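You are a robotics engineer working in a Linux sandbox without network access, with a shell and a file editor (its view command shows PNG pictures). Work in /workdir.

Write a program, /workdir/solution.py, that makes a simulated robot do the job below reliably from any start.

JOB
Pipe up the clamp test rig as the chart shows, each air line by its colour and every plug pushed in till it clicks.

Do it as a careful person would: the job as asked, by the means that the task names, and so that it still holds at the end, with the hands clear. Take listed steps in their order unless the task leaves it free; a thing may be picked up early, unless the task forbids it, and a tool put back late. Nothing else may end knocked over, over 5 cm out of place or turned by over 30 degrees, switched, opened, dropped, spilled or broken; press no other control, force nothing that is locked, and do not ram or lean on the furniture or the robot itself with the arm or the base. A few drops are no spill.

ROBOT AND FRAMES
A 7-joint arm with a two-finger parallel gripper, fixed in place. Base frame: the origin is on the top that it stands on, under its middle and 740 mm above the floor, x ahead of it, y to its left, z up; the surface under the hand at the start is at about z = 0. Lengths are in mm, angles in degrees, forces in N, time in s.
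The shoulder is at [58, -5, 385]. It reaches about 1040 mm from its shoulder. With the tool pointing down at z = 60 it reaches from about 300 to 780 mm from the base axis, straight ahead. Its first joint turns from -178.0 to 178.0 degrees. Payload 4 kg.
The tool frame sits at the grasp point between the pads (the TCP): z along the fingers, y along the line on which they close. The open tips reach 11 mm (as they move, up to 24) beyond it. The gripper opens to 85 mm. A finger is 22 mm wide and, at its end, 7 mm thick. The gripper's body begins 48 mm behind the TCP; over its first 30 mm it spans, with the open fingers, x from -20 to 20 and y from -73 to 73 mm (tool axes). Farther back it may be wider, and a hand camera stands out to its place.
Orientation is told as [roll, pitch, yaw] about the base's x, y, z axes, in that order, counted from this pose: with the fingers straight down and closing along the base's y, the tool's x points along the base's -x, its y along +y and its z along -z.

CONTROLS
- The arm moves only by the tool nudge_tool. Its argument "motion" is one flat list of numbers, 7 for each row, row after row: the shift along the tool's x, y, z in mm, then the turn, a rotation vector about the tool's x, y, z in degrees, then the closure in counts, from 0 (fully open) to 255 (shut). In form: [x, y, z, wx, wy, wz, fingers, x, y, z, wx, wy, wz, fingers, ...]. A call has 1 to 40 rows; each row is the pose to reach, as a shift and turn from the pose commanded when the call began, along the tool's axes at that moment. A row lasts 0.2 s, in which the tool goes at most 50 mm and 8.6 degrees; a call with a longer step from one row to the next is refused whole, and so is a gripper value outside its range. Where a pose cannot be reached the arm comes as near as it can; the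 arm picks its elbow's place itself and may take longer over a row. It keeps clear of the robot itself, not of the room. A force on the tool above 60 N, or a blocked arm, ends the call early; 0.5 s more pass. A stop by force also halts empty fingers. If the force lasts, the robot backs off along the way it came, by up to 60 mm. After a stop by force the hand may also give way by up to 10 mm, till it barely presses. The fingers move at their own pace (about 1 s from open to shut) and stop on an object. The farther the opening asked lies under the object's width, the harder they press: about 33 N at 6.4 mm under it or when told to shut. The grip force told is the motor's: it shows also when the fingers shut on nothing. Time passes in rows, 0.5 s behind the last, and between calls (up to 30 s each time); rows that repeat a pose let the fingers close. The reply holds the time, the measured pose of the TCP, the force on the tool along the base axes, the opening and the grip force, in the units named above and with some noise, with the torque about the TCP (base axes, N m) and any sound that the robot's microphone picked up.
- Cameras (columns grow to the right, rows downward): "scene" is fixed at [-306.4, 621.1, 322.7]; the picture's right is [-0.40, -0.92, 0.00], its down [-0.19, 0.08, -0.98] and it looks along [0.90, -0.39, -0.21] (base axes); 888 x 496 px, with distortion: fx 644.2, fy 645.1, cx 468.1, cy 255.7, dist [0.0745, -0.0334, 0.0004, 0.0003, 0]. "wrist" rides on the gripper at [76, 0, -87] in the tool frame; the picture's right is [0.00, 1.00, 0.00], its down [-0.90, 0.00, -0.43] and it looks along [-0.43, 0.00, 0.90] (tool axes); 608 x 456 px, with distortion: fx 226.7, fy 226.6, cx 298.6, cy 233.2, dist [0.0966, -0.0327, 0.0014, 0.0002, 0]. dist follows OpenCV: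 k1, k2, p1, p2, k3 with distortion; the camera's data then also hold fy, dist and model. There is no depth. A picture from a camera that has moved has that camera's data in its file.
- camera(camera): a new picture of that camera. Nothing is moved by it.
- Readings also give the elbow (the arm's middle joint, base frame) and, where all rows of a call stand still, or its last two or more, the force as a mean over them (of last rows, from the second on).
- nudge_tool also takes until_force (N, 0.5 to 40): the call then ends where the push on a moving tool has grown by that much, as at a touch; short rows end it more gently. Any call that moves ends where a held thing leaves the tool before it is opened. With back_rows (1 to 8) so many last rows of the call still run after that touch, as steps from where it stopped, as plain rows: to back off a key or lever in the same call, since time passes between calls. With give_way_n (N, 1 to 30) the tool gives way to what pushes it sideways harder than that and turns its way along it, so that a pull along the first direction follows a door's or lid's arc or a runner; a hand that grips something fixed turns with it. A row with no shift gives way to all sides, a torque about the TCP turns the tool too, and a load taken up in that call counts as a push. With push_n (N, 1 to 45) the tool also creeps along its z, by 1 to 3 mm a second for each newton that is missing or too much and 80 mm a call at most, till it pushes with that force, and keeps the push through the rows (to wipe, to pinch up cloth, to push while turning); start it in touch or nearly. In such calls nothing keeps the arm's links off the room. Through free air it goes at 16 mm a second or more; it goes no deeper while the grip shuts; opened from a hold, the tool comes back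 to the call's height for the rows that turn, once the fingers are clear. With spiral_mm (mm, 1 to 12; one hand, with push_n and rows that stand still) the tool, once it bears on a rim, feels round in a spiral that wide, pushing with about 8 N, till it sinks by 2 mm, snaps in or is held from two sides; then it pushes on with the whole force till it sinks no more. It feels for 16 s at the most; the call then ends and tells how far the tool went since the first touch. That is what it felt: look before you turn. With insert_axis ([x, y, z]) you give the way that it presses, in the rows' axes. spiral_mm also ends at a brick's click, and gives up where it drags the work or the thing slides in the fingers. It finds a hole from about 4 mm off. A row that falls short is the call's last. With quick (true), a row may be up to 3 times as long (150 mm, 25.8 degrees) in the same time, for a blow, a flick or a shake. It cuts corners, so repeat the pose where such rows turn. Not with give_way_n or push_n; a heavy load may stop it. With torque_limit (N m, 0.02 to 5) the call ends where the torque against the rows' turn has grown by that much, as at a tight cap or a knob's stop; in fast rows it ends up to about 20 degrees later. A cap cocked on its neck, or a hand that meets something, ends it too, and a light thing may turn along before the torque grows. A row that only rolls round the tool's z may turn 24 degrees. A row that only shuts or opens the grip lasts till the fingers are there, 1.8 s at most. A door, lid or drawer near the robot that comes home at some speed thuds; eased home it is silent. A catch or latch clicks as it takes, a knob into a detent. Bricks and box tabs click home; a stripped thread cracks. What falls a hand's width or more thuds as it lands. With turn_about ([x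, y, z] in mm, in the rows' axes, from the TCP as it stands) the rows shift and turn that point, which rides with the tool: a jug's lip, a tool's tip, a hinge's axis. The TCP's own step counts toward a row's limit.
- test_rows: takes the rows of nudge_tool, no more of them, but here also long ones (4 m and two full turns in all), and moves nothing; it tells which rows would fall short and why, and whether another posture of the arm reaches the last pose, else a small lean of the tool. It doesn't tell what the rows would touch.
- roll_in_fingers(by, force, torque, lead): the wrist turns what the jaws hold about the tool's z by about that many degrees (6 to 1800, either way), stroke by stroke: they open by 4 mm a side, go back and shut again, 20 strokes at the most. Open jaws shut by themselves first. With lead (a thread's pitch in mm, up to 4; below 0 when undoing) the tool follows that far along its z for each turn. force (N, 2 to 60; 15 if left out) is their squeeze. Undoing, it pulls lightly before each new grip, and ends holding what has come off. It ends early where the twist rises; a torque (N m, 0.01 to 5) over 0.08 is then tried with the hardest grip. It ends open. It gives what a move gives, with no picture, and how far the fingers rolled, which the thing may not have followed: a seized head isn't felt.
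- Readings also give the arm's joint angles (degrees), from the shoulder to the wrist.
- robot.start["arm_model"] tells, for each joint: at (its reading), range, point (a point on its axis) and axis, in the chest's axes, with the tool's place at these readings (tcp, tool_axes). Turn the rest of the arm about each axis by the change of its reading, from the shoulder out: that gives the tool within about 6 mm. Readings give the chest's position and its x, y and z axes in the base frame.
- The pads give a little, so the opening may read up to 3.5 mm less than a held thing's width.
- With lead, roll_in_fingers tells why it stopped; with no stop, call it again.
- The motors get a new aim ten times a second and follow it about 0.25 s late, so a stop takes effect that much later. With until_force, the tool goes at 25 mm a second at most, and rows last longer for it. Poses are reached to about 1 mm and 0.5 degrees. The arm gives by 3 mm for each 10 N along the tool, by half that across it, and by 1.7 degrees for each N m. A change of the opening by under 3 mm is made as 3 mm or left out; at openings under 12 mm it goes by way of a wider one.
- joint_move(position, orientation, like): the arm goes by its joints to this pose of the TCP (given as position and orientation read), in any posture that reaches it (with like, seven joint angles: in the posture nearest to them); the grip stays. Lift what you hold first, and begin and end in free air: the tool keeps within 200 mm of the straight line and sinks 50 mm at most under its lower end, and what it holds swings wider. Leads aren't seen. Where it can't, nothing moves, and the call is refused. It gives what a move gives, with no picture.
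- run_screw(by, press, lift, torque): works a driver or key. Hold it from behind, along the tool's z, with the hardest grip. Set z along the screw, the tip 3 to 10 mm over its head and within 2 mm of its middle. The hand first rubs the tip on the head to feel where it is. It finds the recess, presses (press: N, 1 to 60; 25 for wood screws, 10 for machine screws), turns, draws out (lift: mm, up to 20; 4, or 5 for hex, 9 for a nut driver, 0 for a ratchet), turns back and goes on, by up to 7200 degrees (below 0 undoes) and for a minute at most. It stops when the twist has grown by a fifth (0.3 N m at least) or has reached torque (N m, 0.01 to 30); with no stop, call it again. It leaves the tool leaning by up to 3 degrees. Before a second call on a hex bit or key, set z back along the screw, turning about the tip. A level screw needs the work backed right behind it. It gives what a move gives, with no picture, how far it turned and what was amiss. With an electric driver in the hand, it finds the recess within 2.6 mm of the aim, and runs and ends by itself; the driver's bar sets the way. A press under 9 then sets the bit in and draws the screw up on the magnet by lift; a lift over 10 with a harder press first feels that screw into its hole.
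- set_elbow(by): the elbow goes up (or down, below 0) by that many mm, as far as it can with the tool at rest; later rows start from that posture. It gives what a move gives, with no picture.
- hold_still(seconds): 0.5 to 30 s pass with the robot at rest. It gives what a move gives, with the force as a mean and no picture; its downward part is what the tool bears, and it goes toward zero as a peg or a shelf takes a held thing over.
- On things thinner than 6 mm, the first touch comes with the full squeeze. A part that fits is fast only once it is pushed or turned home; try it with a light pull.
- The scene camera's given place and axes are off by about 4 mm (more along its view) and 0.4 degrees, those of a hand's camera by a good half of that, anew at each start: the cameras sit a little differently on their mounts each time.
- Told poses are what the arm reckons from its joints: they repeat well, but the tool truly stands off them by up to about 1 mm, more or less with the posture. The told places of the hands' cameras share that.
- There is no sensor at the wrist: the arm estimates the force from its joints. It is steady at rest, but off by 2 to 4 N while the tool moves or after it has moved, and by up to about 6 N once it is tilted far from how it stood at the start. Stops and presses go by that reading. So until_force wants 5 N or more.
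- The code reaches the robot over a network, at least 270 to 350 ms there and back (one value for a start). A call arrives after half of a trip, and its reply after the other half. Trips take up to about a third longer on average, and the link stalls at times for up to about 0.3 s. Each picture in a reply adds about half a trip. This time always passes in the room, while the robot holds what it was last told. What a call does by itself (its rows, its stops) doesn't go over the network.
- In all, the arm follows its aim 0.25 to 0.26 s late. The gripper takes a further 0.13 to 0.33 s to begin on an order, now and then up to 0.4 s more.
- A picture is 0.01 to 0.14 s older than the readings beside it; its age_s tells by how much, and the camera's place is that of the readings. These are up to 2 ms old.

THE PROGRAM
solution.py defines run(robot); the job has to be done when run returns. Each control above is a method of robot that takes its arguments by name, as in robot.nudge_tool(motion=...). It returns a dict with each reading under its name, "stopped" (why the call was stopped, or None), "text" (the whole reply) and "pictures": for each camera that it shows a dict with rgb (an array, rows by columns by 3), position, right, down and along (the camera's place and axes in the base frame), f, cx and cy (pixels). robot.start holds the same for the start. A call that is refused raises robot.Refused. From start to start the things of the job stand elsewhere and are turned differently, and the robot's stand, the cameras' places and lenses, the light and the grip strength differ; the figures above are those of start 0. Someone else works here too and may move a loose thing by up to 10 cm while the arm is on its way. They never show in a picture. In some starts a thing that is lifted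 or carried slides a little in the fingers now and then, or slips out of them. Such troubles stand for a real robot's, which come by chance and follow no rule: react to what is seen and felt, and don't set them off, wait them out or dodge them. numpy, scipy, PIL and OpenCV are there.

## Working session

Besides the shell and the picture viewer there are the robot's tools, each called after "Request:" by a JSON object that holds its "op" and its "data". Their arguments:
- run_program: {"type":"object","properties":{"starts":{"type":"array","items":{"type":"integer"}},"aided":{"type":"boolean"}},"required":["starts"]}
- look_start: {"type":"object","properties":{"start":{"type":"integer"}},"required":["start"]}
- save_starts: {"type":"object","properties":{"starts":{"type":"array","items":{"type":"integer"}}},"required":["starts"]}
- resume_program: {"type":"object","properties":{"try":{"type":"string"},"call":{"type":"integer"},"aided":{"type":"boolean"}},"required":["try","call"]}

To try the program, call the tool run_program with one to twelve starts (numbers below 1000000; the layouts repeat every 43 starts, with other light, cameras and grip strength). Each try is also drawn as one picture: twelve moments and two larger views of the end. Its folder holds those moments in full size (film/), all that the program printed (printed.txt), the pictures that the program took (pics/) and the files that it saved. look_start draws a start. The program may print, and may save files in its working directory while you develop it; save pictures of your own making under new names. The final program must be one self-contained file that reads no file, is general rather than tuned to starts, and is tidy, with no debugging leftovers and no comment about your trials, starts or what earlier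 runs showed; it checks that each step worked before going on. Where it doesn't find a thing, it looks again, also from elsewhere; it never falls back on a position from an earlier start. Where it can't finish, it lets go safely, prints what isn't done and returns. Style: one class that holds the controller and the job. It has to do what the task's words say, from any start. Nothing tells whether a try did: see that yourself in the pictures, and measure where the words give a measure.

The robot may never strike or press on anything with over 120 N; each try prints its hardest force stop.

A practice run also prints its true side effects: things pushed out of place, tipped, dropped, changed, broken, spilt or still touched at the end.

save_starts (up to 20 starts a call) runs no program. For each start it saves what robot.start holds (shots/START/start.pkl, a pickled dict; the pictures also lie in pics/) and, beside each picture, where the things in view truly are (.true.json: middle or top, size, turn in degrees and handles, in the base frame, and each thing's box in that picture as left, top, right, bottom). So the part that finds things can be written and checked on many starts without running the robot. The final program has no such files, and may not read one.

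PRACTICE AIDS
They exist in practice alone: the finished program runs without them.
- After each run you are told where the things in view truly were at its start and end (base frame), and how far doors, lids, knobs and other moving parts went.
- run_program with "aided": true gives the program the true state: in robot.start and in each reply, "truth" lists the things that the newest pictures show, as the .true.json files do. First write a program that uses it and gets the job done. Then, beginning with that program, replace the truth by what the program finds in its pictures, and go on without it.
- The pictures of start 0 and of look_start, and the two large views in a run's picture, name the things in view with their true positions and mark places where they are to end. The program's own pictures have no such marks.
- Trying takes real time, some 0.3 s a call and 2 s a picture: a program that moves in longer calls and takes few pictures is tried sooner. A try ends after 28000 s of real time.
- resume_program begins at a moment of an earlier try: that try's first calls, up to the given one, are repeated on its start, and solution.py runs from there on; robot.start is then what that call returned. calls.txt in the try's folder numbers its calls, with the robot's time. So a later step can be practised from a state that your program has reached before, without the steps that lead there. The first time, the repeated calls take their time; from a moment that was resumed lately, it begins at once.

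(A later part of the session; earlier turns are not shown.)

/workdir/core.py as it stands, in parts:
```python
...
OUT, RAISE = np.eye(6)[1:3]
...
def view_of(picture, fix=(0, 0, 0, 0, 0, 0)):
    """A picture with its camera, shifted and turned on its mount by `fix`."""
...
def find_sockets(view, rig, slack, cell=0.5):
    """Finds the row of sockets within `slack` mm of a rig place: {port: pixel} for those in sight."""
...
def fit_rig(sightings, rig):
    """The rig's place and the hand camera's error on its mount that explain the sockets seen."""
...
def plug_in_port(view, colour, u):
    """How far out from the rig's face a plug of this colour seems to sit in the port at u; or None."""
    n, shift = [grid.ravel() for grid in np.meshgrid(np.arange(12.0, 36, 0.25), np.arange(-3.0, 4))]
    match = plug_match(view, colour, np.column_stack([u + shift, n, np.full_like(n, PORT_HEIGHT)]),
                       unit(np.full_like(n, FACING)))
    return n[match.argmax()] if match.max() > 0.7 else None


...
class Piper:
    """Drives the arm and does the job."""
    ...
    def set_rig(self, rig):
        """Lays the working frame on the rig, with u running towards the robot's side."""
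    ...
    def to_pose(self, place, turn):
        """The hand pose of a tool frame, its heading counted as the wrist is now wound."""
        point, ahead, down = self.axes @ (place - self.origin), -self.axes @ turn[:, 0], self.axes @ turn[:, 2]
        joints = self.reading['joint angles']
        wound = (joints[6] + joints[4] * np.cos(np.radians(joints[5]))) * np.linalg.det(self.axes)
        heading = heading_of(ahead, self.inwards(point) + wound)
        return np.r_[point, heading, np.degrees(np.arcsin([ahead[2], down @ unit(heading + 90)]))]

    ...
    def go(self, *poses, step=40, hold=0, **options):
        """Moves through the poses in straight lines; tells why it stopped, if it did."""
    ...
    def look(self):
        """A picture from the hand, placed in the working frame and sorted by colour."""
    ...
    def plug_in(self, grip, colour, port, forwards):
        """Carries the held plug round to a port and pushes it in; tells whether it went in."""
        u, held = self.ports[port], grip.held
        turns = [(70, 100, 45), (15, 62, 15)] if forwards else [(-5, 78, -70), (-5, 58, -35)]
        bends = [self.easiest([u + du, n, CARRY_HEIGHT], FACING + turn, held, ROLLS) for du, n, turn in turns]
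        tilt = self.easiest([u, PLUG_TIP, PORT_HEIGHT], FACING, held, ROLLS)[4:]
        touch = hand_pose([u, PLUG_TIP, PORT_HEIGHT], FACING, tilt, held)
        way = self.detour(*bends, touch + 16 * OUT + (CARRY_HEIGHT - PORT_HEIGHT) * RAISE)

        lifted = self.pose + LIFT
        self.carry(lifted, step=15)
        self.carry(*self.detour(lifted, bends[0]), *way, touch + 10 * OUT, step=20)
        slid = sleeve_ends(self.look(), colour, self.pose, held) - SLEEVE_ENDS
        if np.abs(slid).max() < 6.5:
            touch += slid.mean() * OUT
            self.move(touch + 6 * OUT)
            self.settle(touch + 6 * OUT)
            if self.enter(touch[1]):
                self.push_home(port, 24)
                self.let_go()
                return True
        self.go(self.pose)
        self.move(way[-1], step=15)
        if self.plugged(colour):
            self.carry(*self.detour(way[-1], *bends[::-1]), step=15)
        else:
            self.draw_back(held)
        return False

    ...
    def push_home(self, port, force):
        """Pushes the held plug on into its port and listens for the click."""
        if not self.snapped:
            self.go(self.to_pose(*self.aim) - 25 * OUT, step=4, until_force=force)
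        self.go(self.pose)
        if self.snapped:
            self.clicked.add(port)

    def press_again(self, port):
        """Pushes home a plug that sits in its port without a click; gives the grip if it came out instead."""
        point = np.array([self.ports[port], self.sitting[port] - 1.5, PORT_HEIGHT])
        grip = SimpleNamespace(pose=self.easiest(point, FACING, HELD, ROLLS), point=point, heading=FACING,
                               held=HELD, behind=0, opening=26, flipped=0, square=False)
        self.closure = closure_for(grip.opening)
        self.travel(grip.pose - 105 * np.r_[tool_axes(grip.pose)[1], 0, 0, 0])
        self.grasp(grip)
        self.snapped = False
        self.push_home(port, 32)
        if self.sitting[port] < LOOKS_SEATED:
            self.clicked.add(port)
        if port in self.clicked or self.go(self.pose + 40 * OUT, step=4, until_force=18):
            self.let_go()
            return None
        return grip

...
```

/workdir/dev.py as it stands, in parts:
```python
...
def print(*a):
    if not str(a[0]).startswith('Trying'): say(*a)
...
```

Request:
{"op": "resume_program", "data": {"try": "025_start35", "call": 261, "aided": true}}

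```text
start 35: the program ran to its end; ended at 608 s after 121 calls; force stops 0; side effects: none; picture: runs/032_start35/film.png
truly, at the start (base frame, mm): blue air line middle [429.0, 262.0, 4.0]; blue air plug middle [616.0, 266.0, 8.0], turned -89.0 degrees; blue air plug middle [242.0, 258.0, 8.0], turned -89.0 degrees; red air line middle [361.0, 283.0, 6.0]; red air plug middle [544.0, 244.0, 8.0], turned -108.0 degrees; red air plug middle [178.0, 322.0, 8.0], turned -102.0 degrees; yellow air line middle [420.0, 392.0, 4.0]; yellow air plug middle [621.0, 414.0, 8.0], turned -84.0 degrees; yellow air plug middle [219.0, 370.0, 8.0], turned -84.0 degrees; piping chart middle [484.0, -83.0, 133.0], turned 178.0 degrees
truly, at the end (base frame, mm): blue air line middle [567.0, 306.0, 34.0]; blue air plug middle [635.0, 210.0, 45.0], turned 180.0 degrees; blue air plug middle [485.0, 210.0, 45.0], turned 4.0 degrees; red air line middle [385.0, 307.0, 31.0]; red air plug middle [440.0, 210.0, 45.0], turned -180.0 degrees; red air plug middle [318.0, 210.0, 45.0], turned 1.0 degrees; yellow air line middle [316.0, 314.0, 33.0]; yellow air plug middle [395.0, 212.0, 45.0], turned -179.0 degrees; yellow air plug middle [222.0, 214.0, 45.0], turned -1.0 degrees; piping chart middle [484.0, -83.0, 133.0], turned 178.0 degrees; vee wheel middle [-200.0, 245.0, 50.0], turned 180.0 degrees
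3 before (240.3 11.7 44.0) 0.0:1 0.0:-1 0.0:-1 0.1:-2 (240.3 11.7 44.0) 0.1:-3 0.1:-4 0.1:-4 0.2:-6 (240.3 11.7 44.0) 0.2:-6 0.2:-7 0.2:-8 0.3:-9 (240.3 11.7 44.0) 0.3:-9 0.6:-10 0.9:-10 1.2:-10 (240.3 12.7 44.0)
  push 1.5:-10 1.6:-9 1.5:-8 1.5:-7 (240.3 13.7 44.0) 1.5:-6 1.5:-5 1.5:-3 1.5:-4 (240.3 13.7 44.0) 1.5:-2 1.5:-2 1.4:-1 1.4:-1 (240.3 13.7 44.0) 1.4:1 1.4:1 1.4:2 1.4:2 (240.3 13.7 44.0) 1.3:4 1.3:4 1.2:6 1.1:7 (240.3 13.7 45.0) 1.1:8 1.1:8 1.0:10 1.0:10 (240.3 13.7 45.0) 0.5:10
  after (240.3 12.7 45.0)
5 before (413.3 10.7 45.0) 0.0:-0 0.0:-2 0.0:-3 0.2:-4 (413.3 10.7 45.0) 0.2:-5 0.2:-7 0.3:-7 0.3:-9 (413.3 10.7 45.0) 0.3:-10 0.5:-10 1.2:-10 1.3:-11 (413.3 11.7 45.0) 2.3:-11 2.4:-11 3.2:-11 4.5:-7 (413.3 18.7 45.0)
  push 7.6:-4 7.6:-4 7.6:-2 7.6:-2 (413.3 18.7 45.0) 7.5:-0 7.5:0 6.9:3 6.9:2 (413.3 17.7 45.0) 6.5:3 6.2:4 6.2:4 5.8:6 (413.3 16.7 45.0) 5.3:7 5.3:7 5.2:8 4.7:10 (413.3 15.7 46.0) 4.7:9 4.5:10 4.3:11 4.3:11 (413.3 15.7 46.0) 3.9:12 3.6:13 3.6:13 3.5:14 (413.3 14.7 46.0) 3.4:15
  after (413.3 14.7 45.0)
```

```bash
cd /workdir; cp core.py solution.py
```

```text
(no output)
```

```bash
cd /workdir; cat > sit.py <<'EOF'
import json, glob, sys, numpy as np, cv2
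from core import *
def load(f):
    p = json.load(open(f)); p['rgb'] = cv2.imread(f[:-5] + '.png')[..., ::-1]; return p
def calibrate(run, rig):
    fs = sorted(glob.glob('runs/%s/pics/*_wrist.json' % run)); fs = [f for f in fs if not f.endswith('000_wrist.json')]
    sightings, fix, slack = [], np.zeros(6), 20
    for f in fs[:5]:
        p = load(f); sightings.append((p, find_sockets(view_of(p, fix), rig, slack))); rig, fix, miss = fit_rig(sightings, rig); slack = 8
    P = Piper(SimpleNamespace(start=dict(position=[0, 0, 0], orientation=[0, 0, 0]))); P.set_rig(rig); P.fix = fix
    return P, fs[5:]
if __name__ == '__main__':
    P, fs = calibrate(sys.argv[1], np.array(eval(sys.argv[2]), float))
    cols = ['blue', 'blue', 'red', 'yellow', 'red', 'yellow']
    for f in fs:
        p = load(f); P.picture = lambda: p; v = P.look()
        if v.place[2] > 400 and abs(v.place[0] - 279) < 10:
            s = [plug_in_port(v, c, u) for c, u in zip(cols, P.ports)]
            if any(s): print(f[-14:-11], ' '.join('%5.2f' % x if x else '  -  ' for x in s))
        elif any(s if 's' in dir() else []): print(f[-14:-11], '   cam', v.place.round())
EOF
python sit.py 025_start35 "[429, 201, 180]"; grep "SURVEY#\(19\|2[0-2]\|39\|40\) " runs/026_start38/log.txt | sed 's/.*{/{/'
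```

```text
119 19.75   -     -     -     -     -  
121    cam [216. 146. 222.]
128    cam [149. 118. 148.]
140 20.25 19.75   -     -     -     -  
147    cam [513. 185. 220.]
167 19.75 20.00   -     -     -     -  
169    cam [279. 161. 221.]
183 19.75 19.75   -     -     -     -  
185    cam [264. 103. 222.]
192    cam [194. 118. 148.]
203 20.00 19.75 19.50   -     -     -  
208    cam [406. 168. 222.]
216    cam [316. 117. 150.]
228 20.00 20.00 19.75   -   18.75   -  
231    cam [316. 220. 223.]
238    cam [239. 117. 149.]
251 20.00 20.25 19.75 22.00 19.25   -  
256    cam [464. 213. 220.]
273 20.00 20.25 19.75 21.50 18.75   -  
279    cam [458. 183. 222.]
291    cam [413. 118. 149.]
303 20.00 20.25 19.75 21.75 19.25 19.00
{0: 19.5}
{0: 19.5}
{0: 19.5, 1: 19.0}
{0: 19.75, 1: 19.25}
{0: 19.75, 1: 19.0}
{0: 20.0}
```

```bash
cd /workdir; python - <<'EOF'
s = open('core.py').read()
def rep(a, b):
    global s
    assert s.count(a) == 1, a
    s = s.replace(a, b)
rep('''        """Pushes the held plug on into its port and listens for the click."""
        if not self.snapped:
            self.go(self.to_pose(*self.aim) - 25 * OUT, step=4, until_force=force)
''', '''        """Pushes the held plug into its port as far as it goes and listens for the click."""
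        self.go(self.to_pose(*self.aim) - 40 * OUT, step=4, until_force=force)
''')
rep("self.push_home(port, 24)", "self.push_home(port, 27)")
rep("self.push_home(port, 32)", "self.push_home(port, 33)")
open('core.py', 'w').write(s)
EOF
cat core.py dev.py > solution.py
```

```text
(no output)
```

Request:
{"op": "run_program", "data": {"starts": [35,73,76,83,496,497], "aided": true}}

```text
start 35: the program ran to its end; ended at 428 s after 244 calls; force stops 0; side effects: none; picture: runs/033_start35/film.png
truly, at the start (base frame, mm): blue air line middle [429.0, 262.0, 4.0]; blue air plug middle [616.0, 266.0, 8.0], turned -89.0 degrees; blue air plug middle [242.0, 258.0, 8.0], turned -89.0 degrees; red air line middle [361.0, 283.0, 6.0]; red air plug middle [544.0, 244.0, 8.0], turned -108.0 degrees; red air plug middle [178.0, 322.0, 8.0], turned -102.0 degrees; yellow air line middle [420.0, 392.0, 4.0]; yellow air plug middle [621.0, 414.0, 8.0], turned -84.0 degrees; yellow air plug middle [219.0, 370.0, 8.0], turned -84.0 degrees; piping chart middle [484.0, -83.0, 133.0], turned 178.0 degrees
truly, at the end (base frame, mm): blue air line middle [566.0, 306.0, 36.0]; blue air plug middle [635.0, 210.0, 45.0], turned 180.0 degrees; blue air plug middle [485.0, 210.0, 45.0], turned -2.0 degrees; red air line middle [384.0, 307.0, 32.0]; red air plug middle [440.0, 210.0, 45.0], turned 180.0 degrees; red air plug middle [318.0, 210.0, 45.0], turned 0.0 degrees; yellow air line middle [315.0, 311.0, 34.0]; yellow air plug middle [395.0, 210.0, 45.0], turned -177.0 degrees; yellow air plug middle [222.0, 210.0, 45.0], turned -2.0 degrees
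All six plugs have clicked in.

start 73: the program ran to its end; ended at 522 s after 269 calls; force stops 0; side effects: none; picture: runs/033_start73/film.png
truly, at the start (base frame, mm): blue air line middle [596.0, -243.0, 4.0]; blue air plug middle [738.0, -365.0, 8.0], turned -131.0 degrees; blue air plug middle [455.0, -121.0, 8.0], turned -132.0 degrees; red air line middle [495.0, -71.0, 4.0]; red air plug middle [660.0, -159.0, 8.0], turned -118.0 degrees; red air plug middle [330.0, 17.0, 8.0], turned -119.0 degrees; yellow air line middle [540.0, -174.0, 10.0]; yellow air plug middle [644.0, -347.0, 8.0], turned 30.0 degrees; yellow air plug middle [413.0, -18.0, 8.0], turned -136.0 degrees; piping chart middle [264.0, -357.0, 133.0], turned 136.0 degrees
truly, at the end (base frame, mm): blue air line middle [617.0, -184.0, 36.0]; blue air plug middle [598.0, -300.0, 45.0], turned 135.0 degrees; blue air plug middle [492.0, -194.0, 45.0], turned -47.0 degrees; red air line middle [487.0, -51.0, 31.0]; red air plug middle [460.0, -162.0, 45.0], turned 137.0 degrees; red air plug middle [373.0, -76.0, 45.0], turned -45.0 degrees; yellow air line middle [443.0, -3.0, 32.0]; yellow air plug middle [428.0, -131.0, 45.0], turned 136.0 degrees; yellow air plug middle [306.0, -8.0, 44.0], turned -44.0 degrees; piping chart middle [264.0, -357.0, 133.0], turned 136.0 degrees
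All six plugs have clicked in.

start 76: the program ran to its end; ended at 571 s after 310 calls; force stops 0; side effects: none; picture: runs/033_start76/film.png
truly, at the start (base frame, mm): blue air line middle [441.0, 259.0, 5.0]; blue air plug middle [625.0, 287.0, 8.0], turned -75.0 degrees; blue air plug middle [257.0, 269.0, 9.0], turned -104.0 degrees; red air line middle [262.0, 245.0, 5.0]; red air plug middle [446.0, 229.0, 9.0], turned -108.0 degrees; red air plug middle [76.0, 231.0, 8.0], turned -82.0 degrees; yellow air line middle [514.0, 364.0, 4.0]; yellow air plug middle [716.0, 356.0, 8.0], turned -92.0 degrees; yellow air plug middle [312.0, 373.0, 8.0], turned -92.0 degrees; piping chart middle [354.0, -97.0, 133.0], turned 178.0 degrees
truly, at the end (base frame, mm): blue air line middle [567.0, 305.0, 35.0]; blue air plug middle [635.0, 210.0, 45.0], turned 180.0 degrees; blue air plug middle [485.0, 210.0, 45.0], turned -1.0 degrees; red air line middle [385.0, 307.0, 32.0]; red air plug middle [440.0, 210.0, 45.0], turned 180.0 degrees; red air plug middle [318.0, 210.0, 45.0], turned 1.0 degrees; yellow air line middle [314.0, 311.0, 34.0]; yellow air plug middle [395.0, 210.0, 45.0], turned 179.0 degrees; yellow air plug middle [222.0, 210.0, 45.0], turned 1.0 degrees
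All six plugs have clicked in.

start 83: the program ran to its end; ended at 435 s after 246 calls; force stops 0; side effects: none; picture: runs/033_start83/film.png
truly, at the start (base frame, mm): blue air line middle [579.0, 277.0, 6.0]; blue air plug middle [756.0, 335.0, 8.0], turned -73.0 degrees; blue air plug middle [403.0, 212.0, 8.0], turned -70.0 degrees; red air line middle [372.0, 356.0, 4.0]; red air plug middle [559.0, 353.0, 8.0], turned -91.0 degrees; red air plug middle [185.0, 359.0, 8.0], turned -91.0 degrees; yellow air line middle [524.0, 263.0, 4.0]; yellow air plug middle [724.0, 231.0, 8.0], turned -95.0 degrees; yellow air plug middle [329.0, 314.0, 8.0], turned -107.0 degrees; piping chart middle [516.0, -38.0, 133.0], turned -178.0 degrees
truly, at the end (base frame, mm): blue air line middle [552.0, 306.0, 41.0]; blue air plug middle [635.0, 210.0, 45.0], turned 0.0 degrees; blue air plug middle [485.0, 210.0, 45.0], turned -178.0 degrees; red air line middle [386.0, 307.0, 35.0]; red air plug middle [440.0, 210.0, 45.0], turned -180.0 degrees; red air plug middle [318.0, 210.0, 45.0], turned -3.0 degrees; yellow air line middle [314.0, 311.0, 31.0]; yellow air plug middle [395.0, 210.0, 45.0], turned -180.0 degrees; yellow air plug middle [222.0, 210.0, 45.0], turned 1.0 degrees; piping chart middle [516.0, -38.0, 133.0], turned -178.0 degrees
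All six plugs have clicked in.

start 496: the program ran to its end; ended at 477 s after 282 calls; force stops 0; side effects: none; picture: runs/033_start496/film.png
truly, at the start (base frame, mm): blue air line middle [468.0, 255.0, 4.0]; blue air plug middle [654.0, 270.0, 8.0], turned -85.0 degrees; blue air plug middle [282.0, 241.0, 8.0], turned -85.0 degrees; red air line middle [339.0, 335.0, 4.0]; red air plug middle [525.0, 317.0, 8.0], turned -95.0 degrees; red air plug middle [153.0, 352.0, 8.0], turned -95.0 degrees; yellow air line middle [451.0, 364.0, 4.0]; yellow air plug middle [653.0, 375.0, 8.0], turned -87.0 degrees; yellow air plug middle [250.0, 353.0, 8.0], turned -87.0 degrees
truly, at the end (base frame, mm): blue air line middle [567.0, 305.0, 34.0]; blue air plug middle [635.0, 210.0, 45.0], turned 180.0 degrees; blue air plug middle [485.0, 210.0, 45.0], turned 1.0 degrees; red air line middle [386.0, 307.0, 32.0]; red air plug middle [440.0, 210.0, 45.0], turned -179.0 degrees; red air plug middle [318.0, 210.0, 45.0], turned 6.0 degrees; yellow air line middle [315.0, 311.0, 35.0]; yellow air plug middle [395.0, 210.0, 45.0], turned -180.0 degrees; yellow air plug middle [222.0, 210.0, 45.0], turned -2.0 degrees; piping chart middle [410.0, -86.0, 133.0], turned -174.0 degrees
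All six plugs have clicked in.

start 497: the program ran to its end; ended at 508 s after 299 calls; force stops 0; side effects: none; picture: runs/033_start497/film.png
truly, at the start (base frame, mm): blue air line middle [520.0, 395.0, 4.0]; blue air plug middle [706.0, 410.0, 8.0], turned -86.0 degrees; blue air plug middle [333.0, 381.0, 8.0], turned -85.0 degrees; red air line middle [283.0, 439.0, 6.0]; red air plug middle [465.0, 401.0, 8.0], turned -112.0 degrees; red air plug middle [96.0, 456.0, 8.0], turned -92.0 degrees; yellow air line middle [346.0, 418.0, 4.0]; yellow air plug middle [537.0, 484.0, 8.0], turned -72.0 degrees; yellow air plug middle [154.0, 360.0, 8.0], turned -74.0 degrees; radius wheel middle [-200.0, 425.0, 43.0], turned 180.0 degrees; vee wheel middle [-200.0, 345.0, 50.0], turned 180.0 degrees; flat wheel middle [-200.0, 265.0, 55.0], turned 180.0 degrees
truly, at the end (base frame, mm): blue air line middle [566.0, 406.0, 36.0]; blue air plug middle [635.0, 310.0, 45.0], turned -180.0 degrees; blue air plug middle [485.0, 310.0, 45.0], turned -2.0 degrees; red air line middle [385.0, 408.0, 36.0]; red air plug middle [440.0, 310.0, 45.0], turned 180.0 degrees; red air plug middle [318.0, 310.0, 45.0], turned -1.0 degrees; yellow air line middle [314.0, 411.0, 32.0]; yellow air plug middle [395.0, 310.0, 45.0], turned 180.0 degrees; yellow air plug middle [222.0, 310.0, 45.0], turned -2.0 degrees
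All six plugs have clicked in.
```

```bash
cd /workdir; cp core.py solution.py; for r in runs/033_*; do echo $r $(grep -c NOCLICK $r/log.txt) noclick $(grep -c TROUBLE $r/log.txt) trouble; grep "'until_force': 27" $r/log.txt | sed -e 's/.*-> //' -e 's/stopped in row.*/STOP/' | awk '{printf "[n%s p%s F%s w%s %s %s] ", $2, $5, $9, $12, $13, $14}'; echo; grep TRUE $r/log.txt | grep -o "'([^)]*)'" | awk '{printf "%s/%s ", $2, $3}' | tr -d ")'"; grep SURVEY $r/log.txt | tail -1 | sed 's/.*{/{/'; done
```

```text
runs/033_start35 0 noclick 0 trouble
[n19.9 p-1.7 F2 w17.2 snap STOP] [n18.5 p-1.7 F1 w17.5 snap STOP] [n19.5 p-1.6 F1 w17.5 snap STOP] [n16.4 p-5.6 F2 w17.5 snap STOP] [n16.2 p-9.3 F1 w17.5 STOP ] [n18.8 p-2.1 F1 w17.5 snap STOP] 
11.9/45.0 11.7/45.0 11.7/45.0 11.5/45.0 11.6/45.0 11.4/45.0 {0: 19.5, 1: 19.75, 2: 20.0, 4: 19.25, 3: 20.0, 5: 18.5}
runs/033_start496 1 noclick 0 trouble
[n20.5 p-1.7 F5 w17.5 snap STOP] [n17.9 p-5.6 F5 w17.5 STOP ] [n19.7 p0.2 F2 w17.5 snap STOP] [n24.2 p-1.5 F5 w15.2 STOP ] [n19.5 p-2.0 F3 w17.2 snap STOP] [n18.7 p-1.8 F3 w17.5 snap STOP] 
12.3/45.0 12.3/45.0 12.3/45.0 12.2/45.0 12.3/45.0 12.2/45.0 {0: 20.25, 1: 20.75, 2: 20.5, 4: 19.5, 3: 19.75, 5: 18.75}
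runs/033_start497 0 noclick 0 trouble
[n15.0 p-2.4 F-0 w17.6 snap STOP] [n19.0 p-2.3 F1 w17.6 snap STOP] [n18.2 p-1.8 F0 w17.6 snap STOP] [n17.9 p-2.2 F2 w17.6 snap STOP] [n18.1 p-1.8 F2 w17.6 snap STOP] [n17.9 p-2.3 F-0 w17.6 snap STOP] 
11.5/45.0 11.2/45.0 11.2/45.0 11.0/45.0 11.1/45.0 10.8/45.0 {0: 20.25, 1: 20.0, 2: 20.0, 4: 19.0, 3: 19.75, 5: 18.75}
runs/033_start73 0 noclick 1 trouble
[n15.3 p-2.4 F2 w17.6 snap STOP] [n19.6 p-1.8 F0 w17.6 snap STOP] [n19.4 p-0.9 F2 w17.6 snap STOP] [n21.0 p-0.8 F0 w17.2 snap STOP] [n20.5 p-2.0 F1 w17.2 snap STOP] [n19.6 p-0.3 F0 w17.6 snap STOP] [n20.4 p-0.2 F-4 w17.6 snap STOP] 
12.4/45.0 12.4/45.0 12.4/45.0 11.7/45.0 11.7/45.0 12.5/44.0 {0: 20.25, 1: 20.0, 2: 20.75, 4: 19.0, 3: 20.0, 5: 19.75}
runs/033_start76 0 noclick 2 trouble
[n19.0 p-1.8 F0 w17.7 snap STOP] [n18.8 p-1.7 F1 w17.3 snap STOP] [n19.4 p-1.6 F2 w17.7 snap STOP] [n17.4 p-1.8 F-1 w17.7 snap STOP] [n20.0 p-1.5 F4 w17.7 snap STOP] [n16.8 p-3.0 F-0 w17.7 snap STOP] 
12.3/45.0 12.1/45.0 12.0/45.0 11.8/45.0 11.9/45.0 11.6/45.0 {0: 20.0, 1: 19.75, 2: 19.75, 4: 19.25, 3: 20.0, 5: 19.25}
runs/033_start83 0 noclick 0 trouble
[n15.4 p-1.6 F2 w17.7 snap STOP] [n15.0 p-0.7 F2 w17.2 snap STOP] [n14.8 p-0.8 F2 w17.7 snap STOP] [n14.3 p-9.0 F2 w15.6 STOP ] [n15.4 p-1.6 F-1 w17.7 snap STOP] [n15.2 p-2.1 F-2 w17.7 snap STOP] 
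11.5/45.0 11.7/45.0 11.7/45.0 11.8/45.0 11.8/45.0 12.0/45.0 {0: 20.0, 1: 20.5, 2: 20.0, 4: 19.5, 3: 20.25, 5: 19.5}
```

```bash
cd /workdir; for r in 35 83 496; do echo == $r; grep -B4 -A2 "'until_force': 27.* -> ([-0-9. ]* -[5-9]\.[0-9] [-0-9.]*) F" runs/033_start$r/log.txt | grep -v -e take -e PLUG -e ELBOW| cut -c1-175; done; echo; grep -A3 -B3 "24.2" runs/033_start496/log.txt | grep "go\|in_hand" | cut -c1-170; grep -h TROUBLE runs/033_start7*/log.txt | cut -c1-100
```

```text
== 35
 298 SURVEY#8 b (-26 5 269) (139 5 270) | r (188 5 269) (462 161 355) | y (260 219 178) (647 222 2) {0: 19.75, 1: 19.5, 2: 19.5}
 318   in_hand (-0.7 0.2) true (-1.2 0.1 0.5) tilt 90 dh 0 w 17.5
 322    go (317.5 17.8 62.5 270.0 0.0 0.0) {'until_force': 9} -> (317.1 23.7 63.3 269.6 -0.9 -0.1) F (2 9 -2) w 17.5  
 326    go (317.5 -22.2 62.5 270.0 0.0 0.0) {'until_force': 27} -> (317.2 16.4 64.2 269.2 -5.6 -0.2) F (3 2 -1) w 17.5 snap stopped in row 11: the arm was blocked; the command
 326    go (317.2 16.4 64.2 269.2 -5.6 -0.2)  -> (317.3 16.4 64.2 269.2 -5.6 -0.3) F (3 2 -1) w 17.5  
--
 356   in_hand (-1.9 -1.5) true (0.1 1.3 -0.1) tilt 99 dh -17 w 17.5
 360    go (240.9 16.9 62.1 270.0 0.0 0.0) {'until_force': 9} -> (240.4 32.7 62.5 269.7 -0.4 -0.1) F (1 0 -0) w 17.5  stopped in row 5: the force on the tool changed by as muc
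 361    go (240.4 34.7 62.5 269.7 -0.4 -0.1)  -> (240.8 34.0 62.4 269.7 -0.4 -0.1) F (2 -1 0) w 17.5  
 368    go (240.4 34.7 62.5 269.7 -0.4 -0.1) {'push_n': 25} -> (240.4 16.2 63.6 270.0 -9.3 -0.3) F (2 1 0) w 17.5 snap stopped in row 3: it sank and bears again, or is held fr
 370    go (240.4 -23.8 63.6 270.0 -9.3 -0.3) {'until_force': 27} -> (240.4 16.2 63.7 270.0 -9.3 -0.3) F (2 1 1) w 17.5  stopped in row 6: the force on the tool changed by as 
 371    go (240.4 16.2 63.7 270.0 -9.3 -0.3)  -> (240.4 16.2 63.7 270.0 -9.3 -0.3) F (2 1 1) w 17.5  
== 83
 331   in_hand (-3.4 -5.2) true (-0.4 6.4 0.5) tilt 99 dh -26 w 16.0
 334    go (317.5 13.7 63.1 270.0 0.0 0.0) {'until_force': 9} -> (317.7 33.6 63.8 269.6 -0.6 -0.1) F (-1 1 -0) w 16.0  stopped in row 4: the force on the tool changed by as mu
 335    go (317.7 35.6 63.8 269.6 -0.6 -0.1)  -> (318.0 34.9 62.7 270.0 0.0 0.1) F (-2 -1 -0) w 16.0  
 346    go (317.7 35.6 63.8 269.6 -0.6 -0.1) {'push_n': 25} -> (316.9 14.3 71.4 269.6 -8.8 -1.1) F (-2 1 1) w 15.6 snap stopped in row 3: it sank and bears again, or is held f
 348    go (316.9 -25.7 71.4 269.6 -8.8 -1.1) {'until_force': 27} -> (316.9 14.3 71.4 269.6 -9.0 -1.2) F (-3 2 1) w 15.6  stopped in row 6: the force on the tool changed by as
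 349    go (316.9 14.3 71.4 269.6 -9.0 -1.2)  -> (316.9 14.3 71.4 269.6 -9.0 -1.2) F (-2 1 2) w 15.6  
== 496
 222   in_hand (-0.4 0.2) true (-0.4 0.7 0.6) tilt 94 dh -6 w 17.5
 226    go (149.9 17.3 61.6 270.0 0.0 0.0) {'until_force': 9} -> (149.9 31.4 60.8 270.0 -0.3 0.1) F (-1 4 -2) w 17.5  stopped in row 5: the force on the tool changed by as muc
 227    go (149.9 33.4 60.8 270.0 -0.3 0.1)  -> (149.7 33.9 62.2 269.9 -0.3 -0.0) F (-0 1 1) w 17.5  
 231    go (149.9 33.4 60.8 270.0 -0.3 0.1) {'push_n': 25} -> (150.1 18.0 62.7 269.7 -4.8 -0.4) F (-1 2 -1) w 17.5 snap stopped in row 3: it sank and bears again, or is held f
 233    go (150.1 -22.0 62.7 269.7 -4.8 -0.4) {'until_force': 27} -> (150.3 17.9 63.0 269.3 -5.6 -0.5) F (-3 5 -2) w 17.5  stopped in row 7: the force on the tool changed by a
 234    go (150.3 17.9 63.0 269.3 -5.6 -0.5)  -> (150.3 18.0 62.8 269.3 -4.9 -0.7) F (-1 5 -2) w 17.5  

 361   in_hand (0.6 2.0) true (-1.1 -1.0 0.6) tilt 91 dh -4 w 16.8
 366    go (317.6 18.4 62.0 270.0 0.0 0.0) {'until_force': 9} -> (316.8 26.7 61.6 270.5 0.7 0.4) F (-3 0 1) w 15.2  stopped in row 6: the force on the tool changed by as 
 368    go (316.8 -13.3 61.6 270.5 0.7 0.4) {'until_force': 27} -> (317.3 24.2 62.6 269.7 -1.5 -0.0) F (-2 5 -0) w 15.2  stopped in row 8: the force on the tool changed b
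 369    go (317.3 24.2 62.6 269.7 -1.5 -0.0)  -> (317.3 24.3 62.6 269.7 -1.5 -0.0) F (-1 4 -0) w 15.2  
 378    go ELBOW (19 21 -34 98 13 64 33) -> (29 19 -20 98 7 64 39) dt 1.6 dpose (0.1 -0.0 -0.2 -0.0 0.0 0.1) 
 274  TROUBLE the line slipped out of the fingers
 220  TROUBLE stopped in row 4: the held thing left the tool; the commanded pose is now the measured
 480  TROUBLE stopped in row 4: the held thing left the tool; the commanded pose is now the measured
```

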